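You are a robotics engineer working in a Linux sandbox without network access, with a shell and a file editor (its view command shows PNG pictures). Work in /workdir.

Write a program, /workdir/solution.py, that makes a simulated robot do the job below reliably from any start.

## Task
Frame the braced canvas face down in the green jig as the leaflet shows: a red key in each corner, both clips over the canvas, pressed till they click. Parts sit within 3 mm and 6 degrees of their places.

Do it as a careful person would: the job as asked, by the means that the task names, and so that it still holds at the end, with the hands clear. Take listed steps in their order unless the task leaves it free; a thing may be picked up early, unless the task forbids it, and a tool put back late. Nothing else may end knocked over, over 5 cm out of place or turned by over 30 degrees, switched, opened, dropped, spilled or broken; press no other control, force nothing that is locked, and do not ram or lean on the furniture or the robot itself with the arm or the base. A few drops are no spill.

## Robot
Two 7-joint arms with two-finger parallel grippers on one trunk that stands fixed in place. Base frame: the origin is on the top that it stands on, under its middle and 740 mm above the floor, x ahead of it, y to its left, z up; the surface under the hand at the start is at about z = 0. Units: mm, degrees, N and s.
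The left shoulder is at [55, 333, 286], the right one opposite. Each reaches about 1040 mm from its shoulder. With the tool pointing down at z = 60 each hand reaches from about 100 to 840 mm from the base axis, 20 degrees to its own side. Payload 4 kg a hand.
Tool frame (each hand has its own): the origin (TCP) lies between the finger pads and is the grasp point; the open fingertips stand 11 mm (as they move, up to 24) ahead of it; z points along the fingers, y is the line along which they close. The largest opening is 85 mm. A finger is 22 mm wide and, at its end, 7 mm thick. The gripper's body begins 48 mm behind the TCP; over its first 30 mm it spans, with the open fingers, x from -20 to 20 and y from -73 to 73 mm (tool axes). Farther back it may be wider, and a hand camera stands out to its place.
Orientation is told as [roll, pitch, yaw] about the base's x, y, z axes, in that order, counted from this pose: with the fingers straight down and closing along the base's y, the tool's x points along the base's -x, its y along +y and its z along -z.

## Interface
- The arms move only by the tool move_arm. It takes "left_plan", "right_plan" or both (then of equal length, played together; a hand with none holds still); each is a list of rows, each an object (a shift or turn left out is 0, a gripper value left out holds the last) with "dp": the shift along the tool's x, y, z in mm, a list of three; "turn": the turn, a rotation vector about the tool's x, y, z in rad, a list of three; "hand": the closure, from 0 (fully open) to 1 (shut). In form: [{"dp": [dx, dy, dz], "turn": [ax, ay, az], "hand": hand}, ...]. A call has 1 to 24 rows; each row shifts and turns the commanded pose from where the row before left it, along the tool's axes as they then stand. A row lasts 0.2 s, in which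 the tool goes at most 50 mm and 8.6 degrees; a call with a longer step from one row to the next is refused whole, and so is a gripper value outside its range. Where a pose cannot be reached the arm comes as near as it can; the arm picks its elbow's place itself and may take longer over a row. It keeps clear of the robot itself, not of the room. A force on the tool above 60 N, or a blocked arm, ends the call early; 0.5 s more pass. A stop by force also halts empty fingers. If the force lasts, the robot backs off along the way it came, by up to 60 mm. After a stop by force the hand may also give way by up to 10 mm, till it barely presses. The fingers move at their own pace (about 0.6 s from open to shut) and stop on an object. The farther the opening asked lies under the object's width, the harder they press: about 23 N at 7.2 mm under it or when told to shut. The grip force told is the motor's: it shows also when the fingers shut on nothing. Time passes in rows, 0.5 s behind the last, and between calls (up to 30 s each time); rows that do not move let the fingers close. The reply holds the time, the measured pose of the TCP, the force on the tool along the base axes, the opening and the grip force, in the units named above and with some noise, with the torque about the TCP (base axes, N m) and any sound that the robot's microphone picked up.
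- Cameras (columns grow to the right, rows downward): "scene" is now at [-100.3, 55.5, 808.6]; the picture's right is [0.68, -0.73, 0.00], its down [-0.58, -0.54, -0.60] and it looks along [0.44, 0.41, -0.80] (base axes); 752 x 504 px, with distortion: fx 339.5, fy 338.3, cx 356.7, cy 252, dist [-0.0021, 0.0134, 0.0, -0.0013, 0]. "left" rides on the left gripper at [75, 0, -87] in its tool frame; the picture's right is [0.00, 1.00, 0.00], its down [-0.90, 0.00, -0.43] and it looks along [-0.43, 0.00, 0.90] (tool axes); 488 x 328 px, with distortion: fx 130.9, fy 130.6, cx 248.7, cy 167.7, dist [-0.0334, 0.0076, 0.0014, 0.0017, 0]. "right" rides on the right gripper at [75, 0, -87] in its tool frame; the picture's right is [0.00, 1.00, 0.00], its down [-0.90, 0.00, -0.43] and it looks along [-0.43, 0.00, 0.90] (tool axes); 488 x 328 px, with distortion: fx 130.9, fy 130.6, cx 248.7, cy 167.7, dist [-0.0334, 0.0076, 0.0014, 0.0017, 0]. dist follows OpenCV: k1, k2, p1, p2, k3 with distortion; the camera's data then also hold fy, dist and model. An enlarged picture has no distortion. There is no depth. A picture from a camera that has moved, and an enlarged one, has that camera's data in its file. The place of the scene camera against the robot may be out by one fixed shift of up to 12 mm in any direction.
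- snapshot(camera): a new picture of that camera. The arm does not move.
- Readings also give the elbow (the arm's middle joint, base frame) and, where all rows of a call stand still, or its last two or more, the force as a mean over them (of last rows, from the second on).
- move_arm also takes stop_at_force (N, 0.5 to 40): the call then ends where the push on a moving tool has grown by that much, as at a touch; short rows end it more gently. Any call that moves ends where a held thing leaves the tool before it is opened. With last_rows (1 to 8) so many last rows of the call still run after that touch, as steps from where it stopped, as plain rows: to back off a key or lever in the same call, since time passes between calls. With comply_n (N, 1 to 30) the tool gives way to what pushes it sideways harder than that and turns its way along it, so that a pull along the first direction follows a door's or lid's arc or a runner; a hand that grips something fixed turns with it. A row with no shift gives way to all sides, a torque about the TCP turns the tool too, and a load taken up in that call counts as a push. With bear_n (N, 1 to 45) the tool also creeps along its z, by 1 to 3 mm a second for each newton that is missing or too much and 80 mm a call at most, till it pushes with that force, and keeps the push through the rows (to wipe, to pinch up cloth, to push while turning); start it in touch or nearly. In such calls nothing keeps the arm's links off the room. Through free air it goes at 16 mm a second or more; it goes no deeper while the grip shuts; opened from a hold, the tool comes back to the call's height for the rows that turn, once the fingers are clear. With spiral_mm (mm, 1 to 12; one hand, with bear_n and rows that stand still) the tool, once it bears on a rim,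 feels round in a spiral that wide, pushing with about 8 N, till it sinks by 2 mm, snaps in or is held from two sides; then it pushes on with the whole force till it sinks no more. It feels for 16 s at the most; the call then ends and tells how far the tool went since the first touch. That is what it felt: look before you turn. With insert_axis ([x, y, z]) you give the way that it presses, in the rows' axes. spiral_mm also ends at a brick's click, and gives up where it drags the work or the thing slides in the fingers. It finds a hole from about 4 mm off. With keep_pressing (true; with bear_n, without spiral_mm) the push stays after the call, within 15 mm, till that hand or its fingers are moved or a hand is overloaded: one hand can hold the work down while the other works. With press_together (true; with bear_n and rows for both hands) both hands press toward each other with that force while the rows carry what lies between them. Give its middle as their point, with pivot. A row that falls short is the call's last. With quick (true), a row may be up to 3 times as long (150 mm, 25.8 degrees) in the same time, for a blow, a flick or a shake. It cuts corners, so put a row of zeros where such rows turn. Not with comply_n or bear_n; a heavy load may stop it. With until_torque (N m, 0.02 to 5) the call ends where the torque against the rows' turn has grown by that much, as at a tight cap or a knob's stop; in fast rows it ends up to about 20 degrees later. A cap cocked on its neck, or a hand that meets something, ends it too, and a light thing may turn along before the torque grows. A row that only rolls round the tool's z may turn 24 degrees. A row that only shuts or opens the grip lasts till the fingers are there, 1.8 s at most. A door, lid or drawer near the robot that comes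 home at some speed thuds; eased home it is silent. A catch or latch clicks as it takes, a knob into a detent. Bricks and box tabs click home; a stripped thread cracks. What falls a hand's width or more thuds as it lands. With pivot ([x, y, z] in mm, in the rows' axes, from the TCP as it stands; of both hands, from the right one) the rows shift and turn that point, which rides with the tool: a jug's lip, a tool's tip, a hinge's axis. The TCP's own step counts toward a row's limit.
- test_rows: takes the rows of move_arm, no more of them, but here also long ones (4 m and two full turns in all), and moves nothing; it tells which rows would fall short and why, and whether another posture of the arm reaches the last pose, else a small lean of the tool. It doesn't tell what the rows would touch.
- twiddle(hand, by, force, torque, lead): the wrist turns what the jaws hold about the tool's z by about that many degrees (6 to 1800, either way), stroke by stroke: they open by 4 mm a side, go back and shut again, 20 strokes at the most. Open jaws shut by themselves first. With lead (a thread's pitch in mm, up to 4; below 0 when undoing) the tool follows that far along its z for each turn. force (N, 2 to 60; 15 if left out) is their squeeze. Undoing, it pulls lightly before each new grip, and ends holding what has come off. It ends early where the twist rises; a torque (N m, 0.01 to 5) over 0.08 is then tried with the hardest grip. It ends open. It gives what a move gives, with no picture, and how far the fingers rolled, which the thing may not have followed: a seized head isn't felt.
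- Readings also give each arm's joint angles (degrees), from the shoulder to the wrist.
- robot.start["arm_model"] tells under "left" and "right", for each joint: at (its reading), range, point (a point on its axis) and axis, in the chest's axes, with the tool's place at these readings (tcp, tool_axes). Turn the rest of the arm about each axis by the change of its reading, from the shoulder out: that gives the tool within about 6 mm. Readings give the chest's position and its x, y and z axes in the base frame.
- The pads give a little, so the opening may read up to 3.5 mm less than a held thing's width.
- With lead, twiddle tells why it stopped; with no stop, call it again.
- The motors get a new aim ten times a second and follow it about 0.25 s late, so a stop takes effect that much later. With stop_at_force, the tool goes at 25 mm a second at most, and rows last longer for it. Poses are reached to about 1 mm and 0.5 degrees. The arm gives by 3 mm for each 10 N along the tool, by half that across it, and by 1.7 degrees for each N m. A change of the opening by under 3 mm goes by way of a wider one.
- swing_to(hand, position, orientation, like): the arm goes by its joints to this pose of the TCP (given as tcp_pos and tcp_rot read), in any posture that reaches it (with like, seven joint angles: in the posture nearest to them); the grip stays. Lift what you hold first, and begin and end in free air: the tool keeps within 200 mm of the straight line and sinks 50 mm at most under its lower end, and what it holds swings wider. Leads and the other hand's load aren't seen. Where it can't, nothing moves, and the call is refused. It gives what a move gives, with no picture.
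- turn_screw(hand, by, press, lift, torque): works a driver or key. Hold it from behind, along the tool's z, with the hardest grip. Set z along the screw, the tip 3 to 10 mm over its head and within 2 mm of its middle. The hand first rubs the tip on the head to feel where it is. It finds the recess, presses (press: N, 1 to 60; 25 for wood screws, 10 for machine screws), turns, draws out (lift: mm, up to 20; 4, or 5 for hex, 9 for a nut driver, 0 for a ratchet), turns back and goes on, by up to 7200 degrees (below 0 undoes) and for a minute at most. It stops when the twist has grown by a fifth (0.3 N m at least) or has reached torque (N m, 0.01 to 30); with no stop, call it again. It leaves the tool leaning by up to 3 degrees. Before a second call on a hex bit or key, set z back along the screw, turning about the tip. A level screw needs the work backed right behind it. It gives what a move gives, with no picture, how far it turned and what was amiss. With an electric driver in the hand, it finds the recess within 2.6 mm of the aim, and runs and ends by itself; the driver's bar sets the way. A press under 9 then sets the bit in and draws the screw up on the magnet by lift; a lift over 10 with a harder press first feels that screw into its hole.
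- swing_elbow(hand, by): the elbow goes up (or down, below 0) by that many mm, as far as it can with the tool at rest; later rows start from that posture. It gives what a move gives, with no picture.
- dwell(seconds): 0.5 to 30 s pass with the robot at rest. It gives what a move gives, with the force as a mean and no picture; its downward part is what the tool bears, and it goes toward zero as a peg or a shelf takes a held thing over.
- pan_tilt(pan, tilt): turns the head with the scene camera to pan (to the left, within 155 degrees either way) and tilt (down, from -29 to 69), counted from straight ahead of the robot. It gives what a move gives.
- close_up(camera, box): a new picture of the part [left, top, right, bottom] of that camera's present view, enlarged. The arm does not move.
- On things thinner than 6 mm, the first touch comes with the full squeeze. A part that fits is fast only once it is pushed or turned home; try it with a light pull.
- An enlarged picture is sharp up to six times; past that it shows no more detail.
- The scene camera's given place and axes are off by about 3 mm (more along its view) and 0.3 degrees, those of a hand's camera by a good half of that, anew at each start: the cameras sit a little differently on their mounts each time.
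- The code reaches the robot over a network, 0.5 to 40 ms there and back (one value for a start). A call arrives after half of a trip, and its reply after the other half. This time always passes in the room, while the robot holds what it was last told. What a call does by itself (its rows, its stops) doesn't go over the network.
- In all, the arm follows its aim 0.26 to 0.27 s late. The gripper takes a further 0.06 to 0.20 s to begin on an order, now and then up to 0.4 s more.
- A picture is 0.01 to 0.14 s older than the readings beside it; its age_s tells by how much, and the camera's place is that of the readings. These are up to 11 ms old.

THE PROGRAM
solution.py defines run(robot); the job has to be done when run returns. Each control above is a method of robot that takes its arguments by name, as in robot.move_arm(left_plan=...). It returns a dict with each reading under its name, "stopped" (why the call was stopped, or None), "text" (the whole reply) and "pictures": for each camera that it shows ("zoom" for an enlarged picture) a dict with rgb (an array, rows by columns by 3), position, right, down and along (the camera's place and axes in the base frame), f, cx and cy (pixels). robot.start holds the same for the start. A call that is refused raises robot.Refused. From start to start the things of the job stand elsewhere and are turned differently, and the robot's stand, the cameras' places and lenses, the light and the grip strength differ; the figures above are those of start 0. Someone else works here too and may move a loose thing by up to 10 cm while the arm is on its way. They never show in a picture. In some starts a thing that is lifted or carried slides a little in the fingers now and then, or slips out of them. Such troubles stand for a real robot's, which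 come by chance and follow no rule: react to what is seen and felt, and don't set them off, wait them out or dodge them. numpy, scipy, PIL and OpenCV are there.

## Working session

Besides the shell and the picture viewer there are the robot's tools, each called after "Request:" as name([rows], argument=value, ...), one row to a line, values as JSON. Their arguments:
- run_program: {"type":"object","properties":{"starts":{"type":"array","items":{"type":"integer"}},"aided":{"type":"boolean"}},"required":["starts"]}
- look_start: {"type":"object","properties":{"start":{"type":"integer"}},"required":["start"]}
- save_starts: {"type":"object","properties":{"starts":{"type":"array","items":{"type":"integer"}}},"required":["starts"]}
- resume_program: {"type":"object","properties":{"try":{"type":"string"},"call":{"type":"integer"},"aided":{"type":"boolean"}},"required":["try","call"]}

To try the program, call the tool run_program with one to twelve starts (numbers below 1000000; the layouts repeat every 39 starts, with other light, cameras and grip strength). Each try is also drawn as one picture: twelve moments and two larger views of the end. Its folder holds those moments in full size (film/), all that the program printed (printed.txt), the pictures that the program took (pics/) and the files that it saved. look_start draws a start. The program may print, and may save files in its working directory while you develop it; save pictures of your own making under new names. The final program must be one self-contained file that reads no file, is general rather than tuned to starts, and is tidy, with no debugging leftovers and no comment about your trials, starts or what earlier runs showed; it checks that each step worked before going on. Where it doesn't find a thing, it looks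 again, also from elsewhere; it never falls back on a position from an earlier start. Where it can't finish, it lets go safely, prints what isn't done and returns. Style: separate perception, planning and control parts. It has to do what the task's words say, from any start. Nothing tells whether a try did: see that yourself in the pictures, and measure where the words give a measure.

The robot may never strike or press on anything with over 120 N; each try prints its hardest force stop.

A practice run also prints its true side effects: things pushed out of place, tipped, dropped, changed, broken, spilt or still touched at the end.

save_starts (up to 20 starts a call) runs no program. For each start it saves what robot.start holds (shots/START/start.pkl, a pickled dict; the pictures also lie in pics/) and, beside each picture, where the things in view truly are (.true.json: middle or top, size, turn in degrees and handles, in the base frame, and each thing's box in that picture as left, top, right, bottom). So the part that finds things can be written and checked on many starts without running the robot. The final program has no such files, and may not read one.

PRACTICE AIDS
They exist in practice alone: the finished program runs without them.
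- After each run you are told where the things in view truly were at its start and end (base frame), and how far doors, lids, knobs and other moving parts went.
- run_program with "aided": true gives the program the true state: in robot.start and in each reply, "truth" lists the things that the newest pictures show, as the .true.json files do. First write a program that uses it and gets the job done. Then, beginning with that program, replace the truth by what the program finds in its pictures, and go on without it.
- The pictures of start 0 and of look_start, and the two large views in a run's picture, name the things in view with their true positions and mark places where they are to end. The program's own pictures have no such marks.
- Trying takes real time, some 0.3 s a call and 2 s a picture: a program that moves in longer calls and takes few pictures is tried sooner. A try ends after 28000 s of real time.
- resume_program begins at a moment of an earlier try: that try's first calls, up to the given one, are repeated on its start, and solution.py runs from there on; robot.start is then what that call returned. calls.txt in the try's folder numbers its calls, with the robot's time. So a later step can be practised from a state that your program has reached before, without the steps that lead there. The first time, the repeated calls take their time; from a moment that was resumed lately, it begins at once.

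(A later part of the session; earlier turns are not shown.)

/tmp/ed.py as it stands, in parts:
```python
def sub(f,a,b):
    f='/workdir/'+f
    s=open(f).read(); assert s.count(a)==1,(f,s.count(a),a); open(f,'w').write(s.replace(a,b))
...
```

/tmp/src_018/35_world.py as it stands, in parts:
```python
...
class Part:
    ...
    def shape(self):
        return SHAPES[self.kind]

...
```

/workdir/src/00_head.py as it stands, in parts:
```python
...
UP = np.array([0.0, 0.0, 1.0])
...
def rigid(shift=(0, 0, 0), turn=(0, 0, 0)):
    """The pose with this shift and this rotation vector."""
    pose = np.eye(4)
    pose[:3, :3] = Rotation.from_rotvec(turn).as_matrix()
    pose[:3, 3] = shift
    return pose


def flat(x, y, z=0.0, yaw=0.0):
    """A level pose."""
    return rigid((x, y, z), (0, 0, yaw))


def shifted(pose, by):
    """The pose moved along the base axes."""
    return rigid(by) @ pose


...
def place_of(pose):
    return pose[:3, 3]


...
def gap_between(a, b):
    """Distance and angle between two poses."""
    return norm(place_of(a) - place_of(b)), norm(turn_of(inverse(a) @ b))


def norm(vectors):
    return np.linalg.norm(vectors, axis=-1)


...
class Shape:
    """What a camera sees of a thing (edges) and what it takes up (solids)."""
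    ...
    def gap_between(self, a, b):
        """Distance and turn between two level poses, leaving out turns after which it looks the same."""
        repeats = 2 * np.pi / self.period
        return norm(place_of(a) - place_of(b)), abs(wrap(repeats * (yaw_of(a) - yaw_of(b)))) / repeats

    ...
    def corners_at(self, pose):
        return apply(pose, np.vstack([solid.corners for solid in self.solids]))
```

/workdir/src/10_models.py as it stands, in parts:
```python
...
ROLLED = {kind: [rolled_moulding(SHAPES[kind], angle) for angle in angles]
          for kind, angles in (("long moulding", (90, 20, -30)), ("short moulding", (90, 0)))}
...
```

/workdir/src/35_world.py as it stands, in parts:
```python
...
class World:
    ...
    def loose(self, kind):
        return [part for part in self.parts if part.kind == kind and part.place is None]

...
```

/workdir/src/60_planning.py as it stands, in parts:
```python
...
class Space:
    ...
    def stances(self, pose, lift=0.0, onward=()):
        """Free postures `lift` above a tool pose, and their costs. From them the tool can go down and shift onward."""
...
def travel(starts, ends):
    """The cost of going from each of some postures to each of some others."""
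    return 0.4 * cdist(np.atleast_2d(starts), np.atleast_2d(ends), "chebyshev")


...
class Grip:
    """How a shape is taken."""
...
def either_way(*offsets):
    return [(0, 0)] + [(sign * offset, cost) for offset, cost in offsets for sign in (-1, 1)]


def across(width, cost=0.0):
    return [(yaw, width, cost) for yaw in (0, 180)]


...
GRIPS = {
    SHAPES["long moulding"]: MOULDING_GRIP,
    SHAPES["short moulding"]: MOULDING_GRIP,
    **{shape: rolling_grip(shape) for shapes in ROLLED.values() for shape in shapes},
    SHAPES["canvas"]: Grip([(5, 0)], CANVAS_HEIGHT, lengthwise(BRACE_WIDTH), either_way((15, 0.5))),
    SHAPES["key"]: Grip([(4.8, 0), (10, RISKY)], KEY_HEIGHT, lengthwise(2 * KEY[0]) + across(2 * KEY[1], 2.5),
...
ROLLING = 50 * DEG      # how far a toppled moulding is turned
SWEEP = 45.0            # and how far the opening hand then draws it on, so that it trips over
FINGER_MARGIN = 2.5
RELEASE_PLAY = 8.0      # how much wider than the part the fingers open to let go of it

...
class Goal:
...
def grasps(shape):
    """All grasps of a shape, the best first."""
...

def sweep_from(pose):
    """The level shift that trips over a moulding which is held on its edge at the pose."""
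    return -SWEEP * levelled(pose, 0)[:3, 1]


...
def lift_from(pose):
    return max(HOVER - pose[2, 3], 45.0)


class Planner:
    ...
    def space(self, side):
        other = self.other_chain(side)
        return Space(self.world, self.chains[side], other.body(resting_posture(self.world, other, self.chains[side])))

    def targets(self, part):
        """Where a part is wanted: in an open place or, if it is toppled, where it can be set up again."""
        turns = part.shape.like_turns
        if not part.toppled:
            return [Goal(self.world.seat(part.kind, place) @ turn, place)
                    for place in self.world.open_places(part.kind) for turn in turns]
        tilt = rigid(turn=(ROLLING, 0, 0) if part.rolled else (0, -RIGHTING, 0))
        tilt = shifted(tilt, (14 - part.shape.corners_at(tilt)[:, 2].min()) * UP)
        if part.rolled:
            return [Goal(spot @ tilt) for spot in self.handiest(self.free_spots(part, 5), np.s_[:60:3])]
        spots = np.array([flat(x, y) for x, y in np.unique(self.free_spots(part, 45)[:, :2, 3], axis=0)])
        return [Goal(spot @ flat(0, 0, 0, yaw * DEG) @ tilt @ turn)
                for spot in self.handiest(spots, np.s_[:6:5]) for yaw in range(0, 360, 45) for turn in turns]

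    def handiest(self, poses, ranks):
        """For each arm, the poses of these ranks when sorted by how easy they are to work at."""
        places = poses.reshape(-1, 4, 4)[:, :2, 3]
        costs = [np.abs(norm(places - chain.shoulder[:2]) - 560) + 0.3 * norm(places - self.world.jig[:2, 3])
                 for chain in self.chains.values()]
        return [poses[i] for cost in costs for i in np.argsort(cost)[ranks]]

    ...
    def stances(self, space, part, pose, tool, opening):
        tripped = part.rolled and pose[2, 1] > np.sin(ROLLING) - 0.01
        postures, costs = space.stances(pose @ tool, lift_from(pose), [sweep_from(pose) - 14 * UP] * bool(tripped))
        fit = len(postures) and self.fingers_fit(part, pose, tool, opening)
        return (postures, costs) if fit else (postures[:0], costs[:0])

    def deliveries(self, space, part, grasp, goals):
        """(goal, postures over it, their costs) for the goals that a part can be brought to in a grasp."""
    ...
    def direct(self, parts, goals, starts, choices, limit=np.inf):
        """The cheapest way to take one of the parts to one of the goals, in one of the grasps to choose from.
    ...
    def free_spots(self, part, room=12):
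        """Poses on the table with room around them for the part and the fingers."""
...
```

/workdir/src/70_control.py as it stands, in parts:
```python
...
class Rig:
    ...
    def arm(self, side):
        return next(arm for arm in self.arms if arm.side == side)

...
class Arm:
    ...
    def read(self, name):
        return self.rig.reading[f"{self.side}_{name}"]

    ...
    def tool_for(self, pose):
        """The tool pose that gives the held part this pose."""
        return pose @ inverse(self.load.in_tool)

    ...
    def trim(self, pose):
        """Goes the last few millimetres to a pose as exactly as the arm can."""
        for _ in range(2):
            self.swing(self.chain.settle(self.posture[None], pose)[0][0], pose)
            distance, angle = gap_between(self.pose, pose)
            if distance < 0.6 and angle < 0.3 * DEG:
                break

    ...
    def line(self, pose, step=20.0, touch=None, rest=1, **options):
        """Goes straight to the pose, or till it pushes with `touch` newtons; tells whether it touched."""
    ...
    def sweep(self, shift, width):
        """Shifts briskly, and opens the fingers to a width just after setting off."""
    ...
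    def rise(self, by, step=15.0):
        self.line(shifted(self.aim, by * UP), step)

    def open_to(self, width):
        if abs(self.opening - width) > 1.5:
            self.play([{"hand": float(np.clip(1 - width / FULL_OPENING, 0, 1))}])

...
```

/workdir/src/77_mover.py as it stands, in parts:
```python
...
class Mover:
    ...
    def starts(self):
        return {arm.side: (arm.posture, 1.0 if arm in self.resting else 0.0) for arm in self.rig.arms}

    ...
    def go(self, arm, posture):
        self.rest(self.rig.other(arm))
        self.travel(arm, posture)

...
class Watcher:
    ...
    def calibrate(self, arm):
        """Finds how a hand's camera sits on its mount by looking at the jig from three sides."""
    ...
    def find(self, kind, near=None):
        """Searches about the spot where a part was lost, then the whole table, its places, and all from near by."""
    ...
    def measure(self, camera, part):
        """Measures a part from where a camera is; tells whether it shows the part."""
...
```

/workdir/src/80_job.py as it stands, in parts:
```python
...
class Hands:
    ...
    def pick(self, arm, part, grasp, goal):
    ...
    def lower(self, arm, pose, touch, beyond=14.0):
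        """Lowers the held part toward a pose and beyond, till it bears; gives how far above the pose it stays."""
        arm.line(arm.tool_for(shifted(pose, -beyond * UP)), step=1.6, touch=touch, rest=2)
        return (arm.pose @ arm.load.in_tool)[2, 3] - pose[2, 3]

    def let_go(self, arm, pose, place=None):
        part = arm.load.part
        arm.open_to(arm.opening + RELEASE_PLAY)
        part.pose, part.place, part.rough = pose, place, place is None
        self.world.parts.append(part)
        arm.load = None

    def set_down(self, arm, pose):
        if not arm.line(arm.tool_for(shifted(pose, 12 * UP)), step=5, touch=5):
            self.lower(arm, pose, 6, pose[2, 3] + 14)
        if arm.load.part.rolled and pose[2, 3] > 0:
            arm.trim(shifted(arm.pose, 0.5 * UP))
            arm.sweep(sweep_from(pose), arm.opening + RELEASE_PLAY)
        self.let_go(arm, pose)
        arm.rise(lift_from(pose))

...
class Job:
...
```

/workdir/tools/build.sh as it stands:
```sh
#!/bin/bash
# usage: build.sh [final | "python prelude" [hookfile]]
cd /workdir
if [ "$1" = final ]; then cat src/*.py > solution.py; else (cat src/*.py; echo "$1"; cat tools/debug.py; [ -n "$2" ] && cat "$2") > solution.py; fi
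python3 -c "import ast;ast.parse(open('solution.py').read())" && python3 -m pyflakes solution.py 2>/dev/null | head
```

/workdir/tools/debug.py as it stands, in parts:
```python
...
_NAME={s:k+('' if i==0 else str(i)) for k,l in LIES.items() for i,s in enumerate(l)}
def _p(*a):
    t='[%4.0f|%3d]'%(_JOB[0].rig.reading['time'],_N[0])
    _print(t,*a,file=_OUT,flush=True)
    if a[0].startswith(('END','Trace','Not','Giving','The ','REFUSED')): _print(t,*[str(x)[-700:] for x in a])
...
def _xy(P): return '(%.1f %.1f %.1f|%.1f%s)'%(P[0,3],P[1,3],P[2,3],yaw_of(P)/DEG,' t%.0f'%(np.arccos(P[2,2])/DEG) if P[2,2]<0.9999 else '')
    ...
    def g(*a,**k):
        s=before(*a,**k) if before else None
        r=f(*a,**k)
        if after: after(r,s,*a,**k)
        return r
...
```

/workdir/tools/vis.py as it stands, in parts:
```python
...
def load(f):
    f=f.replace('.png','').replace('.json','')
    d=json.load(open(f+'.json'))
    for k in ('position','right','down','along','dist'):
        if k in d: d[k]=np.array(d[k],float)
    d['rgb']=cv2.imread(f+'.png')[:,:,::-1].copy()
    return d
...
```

```bash
cd /workdir; cat > /tmp/e7.py <<'EOF'
exec(open('/tmp/ed.py').read())
sub('src/80_job.py','''        if arm.load.part.rolled and pose[2, 3] > 0:
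            arm.trim(shifted(arm.pose, 0.5 * UP))
            arm.sweep(sweep_from(pose), arm.opening + RELEASE_PLAY)
''','')
sub('src/80_job.py','''        arm.open_to(arm.opening + RELEASE_PLAY)
        part.pose''','''        if is_on_edge(part, pose):
            arm.trim(shifted(arm.pose, 0.5 * UP))
            arm.sweep(sweep_from(pose), arm.opening + 6)
        else:
            arm.open_to(arm.opening + RELEASE_PLAY)
        part.pose''')
sub('src/60_planning.py','''        tripped = part.rolled and pose[2, 1] > np.sin(ROLLING) - 0.01
        postures, costs = space.stances(pose @ tool, lift_from(pose), [sweep_from(pose) - 14 * UP] * bool(tripped))
''','''        onward = [sweep_from(pose) - TURNING_HEIGHT * UP] if is_on_edge(part, pose) else []
        postures, costs = space.stances(pose @ tool, lift_from(pose), onward)
''')
sub('src/60_planning.py','''def sweep_from(pose):
    """The level shift that trips over a moulding which is held on its edge at the pose."""''','''def is_on_edge(part, pose):
    """Whether this is the pose in which a toppled moulding is held to be tripped over."""
    return part.rolled and pose[2, 1] > np.sin(ROLLING) - 0.01


def sweep_from(pose):
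    """The level shift that trips it over."""''')
sub('src/60_planning.py','(14 - part.shape.corners_at(tilt)','(TURNING_HEIGHT - part.shape.corners_at(tilt)')
sub('src/60_planning.py','''FINGER_MARGIN = 2.5
''','''TURNING_HEIGHT = 14.0   # how far over the table such turns end
FINGER_MARGIN = 2.5
''')
EOF
python3 /tmp/e7.py; cat > tools/hook_roll.py <<'EOF'
# topple mouldings on purpose (by tripping them the wrong way), then let the job go on
def _wrong_roll(job,part,sign):
    sh=part.shape; pl=job.planner
    if sh not in ROLLED[part.kind]: G=Grip([(14.5,0)],22,across(34),either_way((22,0.8),(44,2.3)))
    else: G=GRIPS[sh]
    fake=Shape('any'); GRIPS[fake]=G
    turn=flat(0,0,0,np.pi*(sign>0))
    tilt=rigid(turn=(ROLLING,0,0))@turn; tilt=shifted(tilt,(14-sh.corners_at(tilt)[:,2].min())*UP)
    spots=pl.handiest(pl.free_spots(replace(part,shape=ROLLED[part.kind][1]),5),np.s_[:60:3])
    goals=[Goal(s@tilt) for s in spots]
    for _ in range(3):
        tr=pl.direct([part],goals,job.mover.starts(),grasps(fake)); arm=job.rig.arm(tr.side); cam=job.watcher.cameras[arm]
        if cam.calibrated: break
        job.watcher.calibrate(arm)
    job.mover.go(arm,tr.posture); arm.open_to(tr.grasp.opening)
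    P=part.pose; job.watcher.measure(cam,part)
    if gap_between(P,part.pose)[1]>1 or part.shape is not sh: _p('other lie'); return part
    job.hands.pick(arm,part,tr.grasp,tr.goal)
    (g,overs,costs),=pl.deliveries(pl.space(arm.side),part,tr.grasp,[tr.goal])
    job.mover.go(arm,overs[np.argmin(costs+travel(arm.posture,overs)[0])])
    pose=g.pose
    if not arm.line(arm.tool_for(shifted(pose,12*UP)),step=5,touch=5): job.hands.lower(arm,pose,6,pose[2,3]+14)
    arm.trim(shifted(arm.pose,0.5*UP)); arm.sweep(sweep_from(pose@turn),arm.opening+6); arm.load=None; arm.rise(70)
    known=list(job.world.parts); job.watcher.find(part.kind,place_of(pose))
    new=[p for p in job.world.parts if p not in known][0]; _p('NOW',_NAME[new.shape],_xy(new.pose)); return new
_ts=Job.take_stock
def _ts2(job):
    _ts(job)
    if not hasattr(job,'did'):
        job.did=1
        kind=KINDS[int(round(job.world.jig[1,3]/50))%len(KINDS)]
        part=min(job.world.loose(kind),key=lambda p:min(abs(norm(p.pose[:2,3]-a.chain.shoulder[:2])-480) for a in job.rig.arms))
        part=_wrong_roll(job,part,-1)
        if part.shape is ROLLED[kind][0]: part=_wrong_roll(job,part,1)
    return True
Job.take_stock=_ts2
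EOF
tools/build.sh "LIMIT=700; STOP_AFTER='key'; KINDS=['long moulding','short moulding']" tools/hook_roll.py
```

```text
(no output)
```

Request:
run_program(starts=[45,56,41,49])

```text
start 45: the program ran to its end; ended at 721 s after 288 calls; force stops 0; side effects: none; picture: runs/022_start45/film.png
truly, at the start (base frame, mm): long frame moulding middle [197.0, 559.0, 15.0], turned 176.0 degrees; butterfly key middle [295.0, 760.0, 8.0], turned -10.0 degrees; short frame moulding middle [177.0, 162.0, 11.0], turned 180.0 degrees; butterfly key middle [61.0, 703.0, 8.0], turned 158.0 degrees; long frame moulding middle [276.0, 677.0, 15.0], turned -16.0 degrees; butterfly key middle [48.0, 792.0, 8.0], turned -62.0 degrees; short frame moulding middle [275.0, 77.0, 11.0], turned 170.0 degrees; butterfly key middle [345.0, 796.0, 8.0], turned -134.0 degrees; braced canvas middle [265.0, -63.0, 8.0], turned -12.0 degrees; canvas clip middle [290.0, 829.0, 8.0], turned 26.0 degrees; canvas clip middle [9.0, 630.0, 8.0], turned -141.0 degrees; picture frame leaflet middle [542.0, 345.0, 133.0], turned -99.0 degrees; square pot rim middle [180.0, -213.0, 9.0], turned -90.0 degrees; grooved post middle [214.0, -319.0, 79.0], turned 180.0 degrees
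truly, at the end (base frame, mm): long frame moulding middle [324.0, 350.0, 27.0], turned 90.0 degrees; butterfly key middle [295.0, 760.0, 8.0], turned -10.0 degrees; short frame moulding middle [177.0, 162.0, 11.0], turned 180.0 degrees; butterfly key middle [61.0, 703.0, 8.0], turned 158.0 degrees; long frame moulding middle [166.0, 350.0, 27.0], turned -90.0 degrees; butterfly key middle [48.0, 792.0, 8.0], turned -62.0 degrees; short frame moulding middle [124.0, 622.0, 11.0], turned -91.0 degrees; butterfly key middle [345.0, 796.0, 8.0], turned -134.0 degrees; braced canvas middle [265.0, -63.0, 8.0], turned -12.0 degrees; canvas clip middle [290.0, 829.0, 8.0], turned 26.0 degrees; canvas clip middle [9.0, 630.0, 8.0], turned -141.0 degrees
[ 721|288] END real 886 cpu 368 pics 142 fitted 2

start 56: the program ran to its end; ended at 356 s after 204 calls; force stops 0; side effects: none; picture: runs/022_start56/film.png
truly, at the start (base frame, mm): long frame moulding middle [262.0, 155.0, 15.0], turned -8.0 degrees; butterfly key middle [574.0, 195.0, 8.0], turned -20.0 degrees; short frame moulding middle [115.0, -182.0, 11.0], turned -42.0 degrees; butterfly key middle [34.0, 136.0, 8.0], turned 81.0 degrees; long frame moulding middle [274.0, 230.0, 15.0], turned 0.0 degrees; butterfly key middle [79.0, 35.0, 8.0], turned 13.0 degrees; short frame moulding middle [291.0, -328.0, 11.0], turned -175.0 degrees; butterfly key middle [406.0, 419.0, 8.0], turned 4.0 degrees; braced canvas middle [321.0, -453.0, 8.0], turned 6.0 degrees; canvas clip middle [184.0, 438.0, 8.0], turned -112.0 degrees; canvas clip middle [253.0, 378.0, 8.0], turned 68.0 degrees; picture frame leaflet middle [577.0, -111.0, 133.0], turned -97.0 degrees
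truly, at the end (base frame, mm): long frame moulding middle [216.0, -50.0, 27.0], turned -90.0 degrees; butterfly key middle [574.0, 195.0, 8.0], turned -20.0 degrees; short frame moulding middle [295.0, -153.0, 23.0], turned 0.0 degrees; butterfly key middle [34.0, 136.0, 8.0], turned 81.0 degrees; long frame moulding middle [374.0, -50.0, 27.0], turned 90.0 degrees; butterfly key middle [79.0, 35.0, 8.0], turned 13.0 degrees; short frame moulding middle [295.0, 53.0, 23.0], turned -180.0 degrees; butterfly key middle [406.0, 419.0, 8.0], turned 4.0 degrees; braced canvas middle [321.0, -453.0, 8.0], turned 6.0 degrees; canvas clip middle [184.0, 438.0, 8.0], turned -112.0 degrees; canvas clip middle [253.0, 378.0, 8.0], turned 68.0 degrees; picture frame leaflet middle [577.0, -111.0, 133.0], turned -97.0 degrees
[ 356|204] END real 462 cpu 145 pics 119 fitted 4

start 41: the program ran to its end; ended at 201 s after 58 calls; force stops 0; side effects: none; picture: runs/022_start41/film.png
truly, at the start (base frame, mm): long frame moulding middle [311.0, 500.0, 15.0], turned 2.0 degrees; butterfly key middle [511.0, 729.0, 8.0], turned -85.0 degrees; short frame moulding middle [154.0, 140.0, 11.0], turned 143.0 degrees; butterfly key middle [379.0, 606.0, 8.0], turned 24.0 degrees; long frame moulding middle [106.0, 612.0, 15.0], turned 166.0 degrees; butterfly key middle [132.0, 517.0, 8.0], turned -126.0 degrees; short frame moulding middle [275.0, 16.0, 11.0], turned 180.0 degrees; butterfly key middle [320.0, 793.0, 8.0], turned 57.0 degrees; braced canvas middle [259.0, -100.0, 8.0], turned -9.0 degrees; canvas clip middle [482.0, 575.0, 8.0], turned -170.0 degrees; canvas clip middle [277.0, 654.0, 8.0], turned 62.0 degrees; picture frame leaflet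 middle [563.0, 298.0, 133.0], turned -93.0 degrees; square pot rim middle [230.0, -263.0, 9.0], turned -90.0 degrees
truly, at the end (base frame, mm): long frame moulding middle [311.0, 500.0, 15.0], turned 2.0 degrees; butterfly key middle [511.0, 729.0, 8.0], turned -85.0 degrees; short frame moulding middle [154.0, 140.0, 11.0], turned 143.0 degrees; long frame moulding middle [106.0, 612.0, 15.0], turned 166.0 degrees; butterfly key middle [132.0, 517.0, 8.0], turned -126.0 degrees; short frame moulding middle [275.0, 16.0, 11.0], turned 180.0 degrees; butterfly key middle [320.0, 793.0, 8.0], turned 57.0 degrees; braced canvas middle [259.0, -100.0, 8.0], turned -9.0 degrees; canvas clip middle [482.0, 575.0, 8.0], turned -170.0 degrees; canvas clip middle [277.0, 654.0, 8.0], turned 62.0 degrees; square pot rim middle [230.0, -263.0, 9.0], turned -90.0 degrees; grooved post middle [206.0, -369.0, 79.0], turned 180.0 degrees; grooved post middle [264.0, -369.0, 79.0], turned 180.0 degrees; grooved post middle [206.0, -427.0, 79.0], turned 180.0 degrees
[ 201| 58] Trace Traceback (most recent call last):
  File "solution.py", line 2814, in run
    try: _run(robot)
         ~~~~^^^^^^^
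  File "solution.py", line 2729, in run
    job.work()
    ~~~~~~~~^^
  File "solution.py", line 2540, in work
    self.persist(self.take_stock)
    ~~~~~~~~~~~~^^^^^^^^^^^^^^^^^
  File "solution.py", line 2554, in persist
    if step():
       ~~~~^^
  File "solution.py", line 2851, in _ts2
    part=min(job.world.loose(kind),key=lambda p:min(abs(norm(p.pose[:2,3]-a.chain.shoulder[:2])-480) for a in job.rig.arms))
ValueError: min() iterable argument is empty

[ 201| 58] END real 288 cpu 147 pics 41 fitted 0

start 49: the program ran to its end; ended at 75 s after 46 calls; force stops 0; side effects: none; picture: runs/022_start49/film.png
truly, at the start (base frame, mm): long frame moulding middle [302.0, 276.0, 15.0], turned 1.0 degrees; butterfly key middle [289.0, 159.0, 8.0], turned -154.0 degrees; short frame moulding middle [178.0, -218.0, 11.0], turned 177.0 degrees; butterfly key middle [345.0, 355.0, 8.0], turned 171.0 degrees; long frame moulding middle [340.0, 528.0, 15.0], turned -167.0 degrees; butterfly key middle [177.0, 184.0, 8.0], turned -161.0 degrees; short frame moulding middle [245.0, -293.0, 11.0], turned -176.0 degrees; butterfly key middle [495.0, 332.0, 8.0], turned -64.0 degrees; braced canvas middle [255.0, -408.0, 8.0], turned -176.0 degrees; canvas clip middle [226.0, 349.0, 8.0], turned 170.0 degrees; canvas clip middle [281.0, 365.0, 8.0], turned 15.0 degrees; picture frame leaflet middle [585.0, 46.0, 133.0], turned -101.0 degrees
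truly, at the end (base frame, mm): long frame moulding middle [302.0, 276.0, 15.0], turned 1.0 degrees; butterfly key middle [289.0, 159.0, 8.0], turned -154.0 degrees; short frame moulding middle [178.0, -218.0, 11.0], turned 177.0 degrees; butterfly key middle [345.0, 355.0, 8.0], turned 171.0 degrees; long frame moulding middle [340.0, 528.0, 15.0], turned -167.0 degrees; short frame moulding middle [245.0, -293.0, 11.0], turned -176.0 degrees; butterfly key middle [495.0, 332.0, 8.0], turned -64.0 degrees; braced canvas middle [255.0, -408.0, 8.0], turned -176.0 degrees; canvas clip middle [226.0, 349.0, 8.0], turned 170.0 degrees; canvas clip middle [281.0, 365.0, 8.0], turned 15.0 degrees
[  74| 46] Trace line 2814, in run
    try: _run(robot)
         ~~~~^^^^^^^
  File "solution.py", line 2729, in run
    job.work()
    ~~~~~~~~^^
  File "solution.py", line 2540, in work
    self.persist(self.take_stock)
    ~~~~~~~~~~~~^^^^^^^^^^^^^^^^^
  File "solution.py", line 2554, in persist
    if step():
       ~~~~^^
  File "solution.py", line 2852, in _ts2
    part=_wrong_roll(job,part,-1)
  File "solution.py", line 2831, in _wrong_roll
    tr=pl.direct([part],goals,job.mover.starts(),grasps(fake)); arm=job.rig.arm(tr.side); cam=job.watcher.cameras[arm]
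                                                                                ^^^^^^^
AttributeError: 'NoneType' object has no attribute 'side'

[  74| 46] END real 124 cpu 39 pics 35 fitted 0
```

```bash
cd /workdir; for s in 45 56 41 49; do echo "== $s"; awk '/FOUND/{f=1} f' runs/022_start$s/trace.txt | grep -v "rec \(key\|clip\|canvas\)" | cut -c1-170 | grep -v "mount" | head -42; done
```

```text
== 45
[  83| 43] FOUND True 11 cpu 45
[ 106| 49]   rec short moulding OK (276.3 79.7 -1.2|170.1) d (0.7 1.2 -1.2|0.1) 0.89:0.79 0.81  [34, 35, 36]
[ 111| 52]   grip 33.8 F 28 err [-0.2  0.1  0.1]
[ 128| 57]   lower left -15.0 part-seat (0.6 -10.9 -10.3|0.4 -0.0 0.1) F [0.  0.4 0.6]
[ 132| 61]   rec short moulding1 NO (470.2 812.7 -1.0|179.5) d (1.1 -9.4 -1.0|179.2) 0.63:0.50 alt 0.50 0.53 0.59 0.42 [37]
[ 132| 62]   rec short moulding1 NO (470.2 813.8 -1.9|-179.8) d (1.1 -8.4 -1.9|179.9) 0.76:0.74 alt 0.36 0.58 0.50 0.14 [38]
[ 132| 62]   rec short moulding1 NO (470.3 812.7 -0.9|179.5) d (1.8 -9.4 -0.9|179.1) 0.63:0.50 alt 0.50 0.54 0.59 0.42 [37]
[ 132| 63]   rec short moulding1 NO (470.2 813.9 -2.0|-179.9) d (1.7 -8.2 -2.0|179.7) 0.76:0.74 alt 0.34 0.59 0.51 0.15 [39]
[ 132| 63]   rec short moulding NO (346.4 894.3 -0.0|-178.5) d (8.1 -0.0 -0.0|0.6) 0.47: alt 0.33 0.41 0.27 0.34 [37]
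[ 132| 65]   rec short moulding NO (351.5 895.3 0.1|-179.9) d (3.0 -0.8 0.1|-0.8) 0.39:0.01 alt 0.15 0.17 0.23 0.20 [40, 41]
[ 132| 65]   rec short moulding NO (328.4 894.4 0.0|-179.2) d (8.3 -0.1 0.0|-0.4) 0.47: alt 0.34 0.38 0.25 0.33 [37]
[ 132| 67]   rec short moulding NO (332.8 895.3 0.1|-179.9) d (3.9 -0.9 0.1|-1.1) 0.39:0.00 alt 0.15 0.18 0.24 0.22 [42, 43]
[ 132| 67]   rec short moulding NO (353.7 928.9 -0.1|-0.4) d (-0.4 -0.6 -0.1|0.5) 0.46: alt 0.20 0.21 0.41 0.34 [37]
[ 132| 69]   rec short moulding NO (351.2 929.3 0.0|0.2) d (-2.9 -0.2 0.0|1.2) 0.46:0.07 alt 0.02 0.02 0.30 0.15 [44, 45]
[ 147| 72]   rec short moulding1 NO (474.1 813.1 0.7|179.5) d (4.7 -9.8 0.7|-179.4) 0.63:0.55 0.33 alt 0.40 0.56 0.54 0.36 [37, 47]
[ 147| 72]   rec short moulding NO (260.7 660.8 21.9|-15.9) d (-7.1 -10.1 -0.1|-0.2) 0.64: alt 0.28 0.36 0.53 0.34 [37, 47]
[ 147| 73]   rec short moulding NO (261.0 661.3 21.5|-15.9) d (-7.0 -9.5 -0.5|-0.2) 0.66:0.12 0.01 alt 0.26 0.21 0.52 0.24 [48]
[ 147| 73]   rec short moulding NO (280.0 655.3 21.9|-15.9) d (-4.6 -10.2 -0.1|-0.2) 0.61: alt 0.28 0.33 0.56 0.40 [37, 47]
[ 147| 74]   rec short moulding NO (281.7 655.2 21.7|-15.9) d (-2.9 -9.8 -0.3|-0.2) 0.64:0.00 -0.01 alt 0.26 0.22 0.54 0.23 [49]
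[ 147| 74]   rec short moulding NO (245.7 665.1 21.9|-15.9) d (-6.0 -8.7 -0.1|-1.1) 0.73: alt 0.37 0.39 0.58 0.34 [37, 47]
[ 147| 75]   rec short moulding NO (246.0 665.5 21.6|-15.9) d (-5.8 -8.2 -0.4|-1.1) 0.76:0.71 0.00 alt 0.23 0.29 0.59 0.29 [50]
[ 147| 75]   rec short moulding NO (245.7 665.1 21.9|-15.9) d (-4.9 -10.4 -0.1|-0.5) 0.73: alt 0.25 0.36 0.58 0.33 [37, 47]
[ 147| 75]   rec short moulding NO (446.8 803.9 -0.1|1.6) d (0.3 0.2 -0.1|0.1) 0.51: alt 0.43 0.51 0.39 0.38 [37, 47]
[ 147| 76]   rec short moulding1 NO (451.2 814.2 0.2|-179.0) d (4.9 10.4 0.2|179.4) 0.50:0.07 alt 0.45 0.33 0.40 0.29 [51]
[ 147| 76]   rec short moulding1 OK (473.9 812.8 1.0|179.5) d (8.1 8.7 1.0|178.2) 0.63:0.55 0.35 alt 0.50 0.56 0.37 0.37 [37, 47]
[ 147| 76] FOUND True 11 cpu 31
[ 147| 76] NOW short moulding1 (473.9 812.8 0.0|179.5)
[ 176| 81]   rec short moulding1 OK (470.4 813.1 -0.8|179.9) d (3.5 -0.3 -0.8|0.5) 0.91:0.78 0.83 alt 0.67 [52, 53, 54]
[ 183| 84]   grip 21.8 F 29 err [ 0.4 -1.1 -0.2]
[ 185| 85]   route 4 1.9s
[ 211| 91]   lower left -14.1 part-seat (-0.4 10.9 -8.9|-0.3 0.1 -0.2) F [-0.8 -0.5  0.2]
[ 215| 95]   rec short moulding2 NO (383.8 437.2 7.5|-78.2 t27) d (-9.0 -6.6 3.6|-177.5 t2) 0.67: alt 0.45 0.20 0.42 0.49 [55]
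[ 215| 96]   rec short moulding1 NO (368.9 448.9 7.5|100.7 t28) d (4.8 4.7 -2.6|1.7 t2) 0.73:0.63 alt 0.68 0.54 0.67 0.48 [56]
[ 215| 96]   rec short moulding1 NO (362.8 549.1 17.3|-83.5 t3) d (-9.4 -7.2 0.5|174.8) 0.40: alt 0.21 0.35 0.19 0.32 [55]
[ 215| 97]   rec short moulding1 NO (359.3 552.1 17.0|98.9 t5) d (-5.7 -4.5 0.0|-2.9 t3) 0.53:0.30 alt 0.44 0.25 0.33 0.46 [57]
[ 215| 97]   rec short moulding2 NO (469.0 44.3 -0.3|179.4) d (-0.1 0.2 -0.3|0.1) 0.75:0.60 alt 0.60 0.30 0.30 0.48 [55]
[ 215| 98]   rec short moulding2 NO (469.3 46.7 -3.1|179.3) d (-0.3 -2.3 -3.1|0.0) 0.70:0.68 alt 0.55 0.11 0.14 0.13 [58]
[ 215| 98]   rec short moulding2 NO (469.0 44.3 -0.3|179.4) d (0.1 0.2 -0.3|0.0) 0.75:0.60 alt 0.61 0.29 0.30 0.48 [55]
[ 215| 99]   rec short moulding2 NO (469.4 46.9 -2.9|179.0) d (-0.3 -2.4 -2.9|-0.4) 0.71:0.69 alt 0.55 0.11 0.13 0.15 [59]
[ 215| 99]   rec short moulding2 NO (469.1 44.2 -0.3|179.4) d (0.5 0.2 -0.3|-0.2) 0.75:0.60 alt 0.60 0.28 0.30 0.49 [55]
[ 215|100]   rec short moulding2 NO (469.4 46.9 -2.8|178.9) d (0.3 -2.5 -2.8|-0.7) 0.70:0.68 alt 0.56 0.11 0.14 0.14 [60]
[ 234|103]   rec short moulding2 OK (468.9 43.3 -0.1|-179.9) d (0.0 -0.0 -0.1|-0.0) 0.73:0.64 0.60 alt 0.53 0.26 0.27 0.26 [55, 62]
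== 56
[  60| 37] FOUND True 11 cpu 20
[  79| 43]   rec short moulding OK (112.3 -185.3 -1.0|-42.3) d (-0.7 -0.2 -1.0|-0.1) 0.92:0.80 0.78  [29, 30, 31]
[  86| 46]   grip 33.7 F 38 err [ 0.1 -0.3  0.2]
[  95| 49] STOPPED swing_to stopped (left hand): the held thing left the tool; the commanded pose is now the measured one [array([482.5, 301.5,  98.8])]
[  95| 49] Setback: stopped (left hand): the held thing left the tool; the commanded pose is now the measured one
[  95| 50]   rec short moulding NO (432.0 483.4 -0.1|-179.4) d (-0.2 0.1 -0.1|-0.4) 0.56:  [32]
[  95| 52]   rec short moulding NO (430.6 485.1 -0.1|-180.0) d (1.2 -1.6 -0.1|-0.9) 0.44:0.07  [33, 34]
[  95| 52]   rec short moulding NO (457.8 483.7 -0.1|-178.5) d (-4.0 0.2 -0.1|1.1) 0.53:  [32]
[  95| 54]   rec short moulding NO (452.5 485.4 -0.1|-180.0) d (1.3 -1.6 -0.1|-0.4) 0.39:0.06 0.01  [35, 36]
[  95| 54]   rec short moulding NO (464.8 483.6 -0.1|-178.9) d (8.3 0.3 -0.1|0.5) 0.52:  [32]
[  95| 56]   rec short moulding NO (473.1 486.0 -0.4|179.9) d (0.1 -1.9 -0.4|-0.7) 0.38:0.05 0.02  [37, 38]
[  95| 56]   rec short moulding NO (507.9 483.9 -0.1|-179.3) d (7.7 -0.0 -0.1|0.2) 0.53:  [32]
[  95| 58]   rec short moulding NO (515.7 486.0 -0.3|-180.0) d (-0.1 -2.1 -0.3|-0.4) 0.39:0.08 0.05  [39, 40]
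[  95| 58]   rec short moulding NO (585.8 485.4 -0.5|-179.9) d (-0.5 -1.2 -0.5|0.1) 0.55:  [32]
[  95| 60]   rec short moulding NO (580.6 485.3 -0.0|-180.0) d (4.7 -1.1 -0.0|0.0) 0.42:0.14 0.08  [41, 42]
[  95| 60]   rec short moulding NO (405.0 483.4 0.0|179.5) d (4.3 -0.1 0.0|-1.5) 0.55:  [32]
[  95| 61]   rec short moulding NO (410.7 485.0 -0.0|-179.9) d (-1.4 -1.6 -0.0|-0.9) 0.41:0.07  [43]
[ 110| 73]   rec short moulding OK (453.3 356.8 -0.4|-3.4) d (0.0 -0.0 -0.4|-0.0) 0.77:0.65 0.64  32..53
[ 110| 73] FOUND True 11 cpu 13
[ 114| 76] FOUND True 11 cpu 0
[ 114| 76] PLAN long moulding right (272.8 225.5 0.0|-0.2) -> 0 (213.3 -50.6 12.0|-89.9) lean 0 gc 0.0 open 52 cost 2.1 2.2s
[ 138| 88] PLAN long moulding right (260.8 150.3 0.0|-8.3) -> 0 (213.3 -50.6 12.0|-89.9) lean 0 gc 0.0 open 52 cost 0.9 1.7s
[ 145| 93]   rec long moulding OK (261.7 151.0 -0.4|-8.6) d (0.8 0.8 -0.4|-0.3) 0.92:0.81 0.80  [65, 66, 67]
[ 152| 96]   grip 33.7 F 38 err [ 0.  -0.2  0.2]
[ 157|100]   inhand long moulding 0.85:0.79 (0.1 -0.2 0.8|-0.1 0.0 0.1) [68, 69]
[ 165|104]   lower left -0.8 part-seat (-0.0 0.2 -0.8|0.1 0.0 -0.2) F [ 0.7 -0.5  0.6]
[ 168|109]   rec long moulding OK (213.4 -50.9 11.8|-90.1) d (0.3 0.1 -0.2|-0.2) 0.85:0.81 0.72  [70, 71, 72]
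[ 168|109] FITTED long moulding 0 (0.3 0.1 0.0|-0.2) 72
[ 168|109] PLAN long moulding right (272.8 225.5 0.0|-0.2) -> 1 (376.3 -50.3 12.0|90.1) lean 0 gc 0.0 open 52 cost 1.5 0.9s
[ 175|114]   rec long moulding OK (274.3 226.8 -0.0|-0.4) d (1.5 1.3 -0.0|-0.3) 0.95:0.81 0.78  [73, 74, 75]
[ 180|116] Setback: the fingers came down on something at a long moulding
[ 181|117] PLAN long moulding right (274.3 226.8 0.0|-0.4) -> 1 (376.3 -50.3 12.0|90.1) lean 0 gc 0.0 open 52 cost 1.3 0.8s
[ 183|121]   rec long moulding3 NO (274.9 213.8 0.2|-0.7) d (0.7 -12.9 0.2|-0.3) 0.35:0.05 0.25 alt 0.28 0.31 0.13 0.20 0.32 0.19 [76, 77, 78]
[ 183|121] Setback: a long moulding is not where it was seen
[ 183|125]   rec long moulding3 NO (203.1 498.3 0.0|0.3) d (0.9 0.2 0.0|0.0) 0.58:0.52 alt 0.34 0.18 0.16 0.01 0.27 0.02 [79, 80, 81, 82]
[ 183|126]   rec long moulding3 NO (208.0 495.8 -0.1|1.5) d (5.8 -2.3 -0.1|1.3) 0.46:0.47 alt 0.17 0.03 0.08 -0.01 0.21 0.02 [83]
[ 183|126]   rec long moulding3 NO (216.6 498.5 0.1|0.3) d (-4.0 0.3 0.1|0.0) 0.56:0.41 alt 0.36 0.19 0.17 0.02 0.24 0.03 [79, 80, 81, 82]
[ 183|128]   rec long moulding3 NO (217.9 498.5 0.1|0.1) d (-2.7 0.3 0.1|-0.1) 0.46:0.45 0.56 alt 0.30 0.16 0.14 0.01 0.24 0.00 [84, 85]
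[ 183|128]   rec long moulding3 NO (183.1 498.1 0.0|0.3) d (-2.7 0.2 0.0|-0.0) 0.58:0.51 alt 0.34 0.16 0.15 0.00 0.28 0.03 [79, 80, 81, 82]
[ 183|129]   rec long moulding3 NO (184.0 495.0 0.1|1.8) d (-1.9 -2.9 0.1|1.5) 0.45:0.45 alt 0.15 0.02 0.06 0.00 0.20 0.01 [86]
[ 183|129]   rec long moulding3 NO (183.0 498.4 -0.1|0.3) d (0.2 -0.2 -0.1|0.0) 0.58:0.51 alt 0.34 0.17 0.14 0.01 0.28 0.03 [79, 80, 81, 82]
[ 183|130]   rec long moulding3 NO (182.1 495.9 -0.2|1.6) d (-0.7 -2.7 -0.2|1.3) 0.46:0.45 alt 0.14 0.05 0.06 0.00 0.21 0.01 [87]
== 41
[ 201| 58] FOUND False 9 cpu 145
[ 201| 58] Trace Traceback (most recent call last):
  File "solution.py", line 2814, in run
    try: _run(robot)
         ~~~~^^^^^^^
  File "solution.py", line 2729, in run
    job.work()
    ~~~~~~~~^^
  File "solution.py", line 2540, in work
    self.persist(self.take_stock)
    ~~~~~~~~~~~~^^^^^^^^^^^^^^^^^
  File "solution.py", line 2554, in persist
    if step():
       ~~~~^^
  File "solution.py", line 2851, in _ts2
    part=min(job.world.loose(kind),key=lambda p:min(abs(norm(p.pose[:2,3]-a.chain.shoulder[:2])-480) for a in job.rig.arms))
ValueError: min() iterable argument is empty

[ 201| 58] END real 288 cpu 147 pics 41 fitted 0
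== 49
[  74| 46] FOUND True 11 cpu 29
[  74| 46] Trace Traceback (most recent call last):
  File "solution.py", line 2814, in run
    try: _run(robot)
         ~~~~^^^^^^^
  File "solution.py", line 2729, in run
    job.work()
    ~~~~~~~~^^
  File "solution.py", line 2540, in work
    self.persist(self.take_stock)
    ~~~~~~~~~~~~^^^^^^^^^^^^^^^^^
  File "solution.py", line 2554, in persist
    if step():
       ~~~~^^
  File "solution.py", line 2852, in _ts2
    part=_wrong_roll(job,part,-1)
  File "solution.py", line 2831, in _wrong_roll
    tr=pl.direct([part],goals,job.mover.starts(),grasps(fake)); arm=job.rig.arm(tr.side); cam=job.watcher.cameras[arm]
                                                                                ^^^^^^^
AttributeError: 'NoneType' object has no attribute 'side'

[  74| 46] END real 124 cpu 39 pics 35 fitted 0
```

```bash
cd /workdir; awk '/\[ 234/{f=1} f' runs/022_start45/trace.txt | grep -v " NO " | cut -c1-170 | head -70; echo; cut -c1-170 runs/022_start41/trace.txt | grep -v "rec \(key\|clip\)" | head -40
```

```text
[ 234|103]   rec short moulding2 OK (468.9 43.3 -0.1|-179.9) d (0.0 -0.0 -0.1|-0.0) 0.73:0.64 0.60 alt 0.53 0.26 0.27 0.26 [55, 62]
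[ 234|103] FOUND True 11 cpu 28
[ 234|103] NOW short moulding2 (468.9 43.3 0.0|-179.9)
[ 234|103] PLAN long moulding left (197.8 561.4 0.0|175.9) -> 1 (326.8 349.4 12.0|90.1) lean 0 gc 0.0 open 52 cost 2.0 0.9s
[ 255|109]   rec long moulding OK (197.9 561.6 -1.0|175.9) d (-0.1 -0.2 -1.0|0.0) 0.87:0.80 0.78  [63, 64, 65]
[ 262|112]   grip 34.0 F 29 err [-0.3  0.2 -0.2]
[ 267|116]   inhand long moulding 0.91:0.78 (0.3 -0.3 1.4|-0.2 -0.2 0.0) [66, 67]
[ 274|119]   lower left -1.3 part-seat (0.1 -0.3 -1.3|0.0 0.1 -0.1) F [-1.5 -0.7  0.5]
[ 282|125] see [326.8 349.4  34. ] 2 left 71
[ 282|128]   rec long moulding OK (327.7 349.5 10.9|90.0) d (0.1 -0.9 -1.1|-0.0) 0.91:0.85 0.83  [71, 72, 73]
[ 282|128] FITTED long moulding 1 (0.1 -0.9 0.0|-0.0) 73
[ 282|128] PLAN long moulding left (274.6 672.8 0.0|-15.9) -> 0 (163.8 349.2 12.0|-89.9) lean 36 gc 4.5 open 52 cost 8.5 3.8s
[ 301|133]   rec long moulding OK (275.8 673.2 -2.4|-16.0) d (1.1 0.7 -2.4|-0.1) 0.94:0.80  [74, 75]
[ 307|136]   grip 34.1 F 29 err [-0.3 -0.5 -0.1]
[ 311|140]   inhand long moulding 0.79:0.64 (-0.6 -0.6 0.2|-0.2 -0.3 -0.3) [76, 77]
[ 319|144]   lower left -0.7 part-seat (0.2 0.3 -0.7|-0.1 0.1 0.1) F [0.5 1.9 1.5]
[ 322|148]   rec long moulding OK (163.1 347.6 9.2|-90.0) d (1.7 -0.7 -2.8|-0.0) 0.86:0.78  [78, 79]
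[ 322|148] FITTED long moulding 0 (1.7 -0.7 0.0|-0.0) 79
[ 322|148] PLAN short moulding2 left (468.9 43.3 0.0|-179.9) -> None (309.0 565.4 29.7|135.1 t50) lean 0 gc 0.0 open 59 cost 2.0 16.5s
[ 348|154]   rec short moulding2 OK (469.1 44.6 -3.6|179.0) d (-0.2 -1.3 -3.6|-1.2) 0.94:0.91 0.90 alt 0.62 [80, 81, 82]
[ 355|157]   grip 40.7 F 28 err [0.4 0.3 0.3]
[ 356|158]   route 3 0.6s
[ 373|164]   inhand short moulding2 0.88:0.87 (0.4 -0.1 2.0|-0.2 -0.3 0.1) [83, 84, 85]
[ 381|166]   lower left -15.4 part-seat (-0.1 -12.4 -9.2|0.1 -0.2 -0.0) F [ 0.4 -0.6  0.7]
[ 384|170]   rec short moulding2 OK (318.1 574.0 -0.9|135.0) d (-0.0 0.1 -0.9|-0.0) 0.85:0.63 0.78 alt 0.64 0.46 0.44 0.38 [86]
[ 384|170] FOUND True 11 cpu 10
[ 384|170] PLAN short moulding2 left (318.1 574.0 0.0|135.0) -> None (149.0 565.2 29.7|135.1 t50) lean 0 gc 0.0 open 59 cost 0.9 14.6s
[ 414|175]   rec short moulding2 OK (319.6 574.3 -2.6|134.9) d (-0.8 -1.3 -2.6|-0.1) 0.94:0.91 0.86 alt 0.60 [87, 88, 89]
[ 420|178]   grip 40.7 F 29 err [-0.5  0.4  0.3]
[ 433|184]   inhand short moulding2 0.89:0.87 (-0.7 -0.1 1.7|-0.1 -0.2 0.1) [90, 91, 92]
[ 440|186]   lower left -15.3 part-seat (-0.4 -11.5 -10.2|-0.0 -0.0 0.2) F [ 0.  -0.5 -0.3]
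[ 444|190]   rec short moulding2 OK (157.2 573.9 -0.9|134.4) d (0.0 0.0 -0.9|-0.0) 0.85:0.64 0.77 alt 0.64 0.49 0.44 0.36 [93]
[ 444|190] FOUND True 11 cpu 8
[ 444|190] PLAN short moulding2 left (157.2 573.9 0.0|134.4) -> None (108.9 645.1 29.7|90.1 t50) lean 0 gc 0.0 open 59 cost 1.4 12.6s
[ 470|195]   rec short moulding2 OK (158.5 574.5 -2.7|134.4) d (-0.5 -1.3 -2.7|0.0) 0.94:0.91 0.88 alt 0.60 [94, 95, 96]
[ 477|198]   grip 40.7 F 29 err [ 0.1  0.7 -0.2]
[ 479|199]   route 2 4.2s
[ 490|204]   inhand short moulding2 0.91:0.90 (-0.2 -0.2 2.2|-0.2 -0.4 -0.1) [97, 98, 99]
[ 498|206]   lower left -15.4 part-seat (0.7 -12.0 -9.7|0.2 -0.1 0.2) F [-0.2 -0.2 -0.6]
[ 501|210]   rec short moulding2 OK (120.7 646.6 -0.7|90.4) d (-0.0 0.0 -0.7|0.0) 0.83:0.62 0.79 alt 0.52 0.44 0.44 0.32 [100]
[ 501|210] FOUND True 11 cpu 7
[ 501|210] PLAN short moulding2 left (120.7 646.6 0.0|90.4) -> None (149.0 565.2 29.7|135.1 t50) lean 0 gc 0.0 open 59 cost 1.0 9.7s
[ 523|216]   rec short moulding2 OK (120.2 646.6 -2.5|90.2) d (-0.0 0.5 -2.5|-0.1) 0.96:0.92 0.89 alt 0.61 [101, 102, 103]
[ 529|219]   grip 40.6 F 29 err [ 0.3 -1.  -0.2]
[ 531|220]   route 2 3.0s
[ 544|224]   inhand short moulding2 0.87:0.86 (-0.2 -0.2 1.7|-0.1 -0.4 -0.0) [104, 105]
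[ 552|226]   lower left -15.1 part-seat (-0.4 -11.9 -9.4|0.1 -0.4 0.0) F [-0.7  0.1  1.2]
[ 555|232]   rec short moulding1 OK (176.4 591.0 -1.0|135.0) d (0.0 0.4 -1.0|-0.3) 0.74:0.69 0.69 alt 0.42 0.45 0.39 0.25 [107, 108]
[ 555|232] FOUND True 11 cpu 12
[ 555|232] PLAN short moulding1 left (176.4 591.0 0.0|135.0) -> None (148.9 645.2 22.4|90.1 t50) lean 0 gc 0.0 open 40 cost 0.9 10.8s
[ 583|237]   rec short moulding1 OK (176.9 591.3 -1.3|135.1) d (-0.1 -0.6 -1.3|0.1) 0.92:0.79 0.83 alt 0.67 [109, 110, 111]
[ 590|240]   grip 22.0 F 28 err [ 0.8  0.2 -0.1]
[ 598|245]   inhand short moulding1 0.87:0.82 (-0.2 0.0 1.5|-0.1 -0.2 0.1) [112, 113]
[ 606|247]   lower left -15.5 part-seat (-0.7 -11.7 -10.2|-0.0 0.0 0.0) F [ 0.2 -0.8  0.2]
[ 684|274] see [194.1 645.2  22. ] 2 left 135
[ 684|278]   rec short moulding OK (188.0 644.5 1.6|-89.1) d (0.2 -3.9 1.6|0.2) 0.78:0.52 0.55 alt 0.23 0.25 0.69 0.43 114..136
[ 684|278] FOUND True 11 cpu 86
[ 684|278] PLAN short moulding left (188.0 644.5 0.0|-89.1) -> 0 (245.2 456.2 12.0|-179.9) lean -12 gc 0.7 open 52 cost 1.4 1.8s
[ 712|283]   rec short moulding OK (187.0 643.6 -0.7|-88.9) d (0.9 -0.9 -0.7|0.2) 0.89:0.81 0.82  [139, 140, 141]
[ 719|287] Setback: the fingers closed to 0 mm at a short moulding
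[ 721|288] END real 886 cpu 368 pics 142 fitted 2

[   0|  2] room (287.7 295.8 0.0|-90.0) leaf (465.2 298.9 0.0|-92.7) -600 444 -376 dz -1.9
[   2| 11]   rec short moulding OK (148.1 138.1 -0.8|143.2) d (0.0 -0.0 -0.8|-0.0) 0.85:0.72 0.65  3..9
[   2| 11]   rec short moulding OK (266.9 14.5 -0.5|180.0) d (-0.0 0.0 -0.5|0.0) 0.69:0.56 0.72  3..9
[   2| 11]   rec canvas OK (251.6 -105.3 -1.6|-9.1) d (0.0 -0.0 -1.6|0.0) 0.90:0.88 0.88 0.87 0.90  3..9
[  71| 37] mount (0.3 -1.4 1.5|-0.0 -0.0 -0.0) score 0.89 jig (294.8 299.3 0.0|-89.9) 21..29
[  76| 38] see [ 180.3 -356.6    5. ] 1 left 30
[  93| 41] see [182.8 576.2   0. ] 211 left 31
[ 118| 48] see [667.2 514.8   0. ] 87 left 37
[ 137| 51] see [7.5 5.3 0. ] 9 left 38
[ 166| 54] see [152.1 783.9   0. ] 1 left 39
[ 166| 55] see [694.8 245.9   0. ] 74 None 40
[ 201| 57] see [-68.5 -20.    0. ] 4 left 40
[ 201| 58] see [685.2 431.4   0. ] 9 None 41
[ 201| 58] FOUND False 9 cpu 145
[ 201| 58] Trace Traceback (most recent call last):
  File "solution.py", line 2814, in run
    try: _run(robot)
         ~~~~^^^^^^^
  File "solution.py", line 2729, in run
    job.work()
    ~~~~~~~~^^
  File "solution.py", line 2540, in work
    self.persist(self.take_stock)
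    ~~~~~~~~~~~~^^^^^^^^^^^^^^^^^
  File "solution.py", line 2554, in persist
    if step():
       ~~~~^^
  File "solution.py", line 2851, in _ts2
    part=min(job.world.loose(kind),key=lambda p:min(abs(norm(p.pose[:2,3]-a.chain.shoulder[:2])-480) for a in job.rig.arms))
ValueError: min() iterable argument is empty

[ 201| 58] END real 288 cpu 147 pics 41 fitted 0
```

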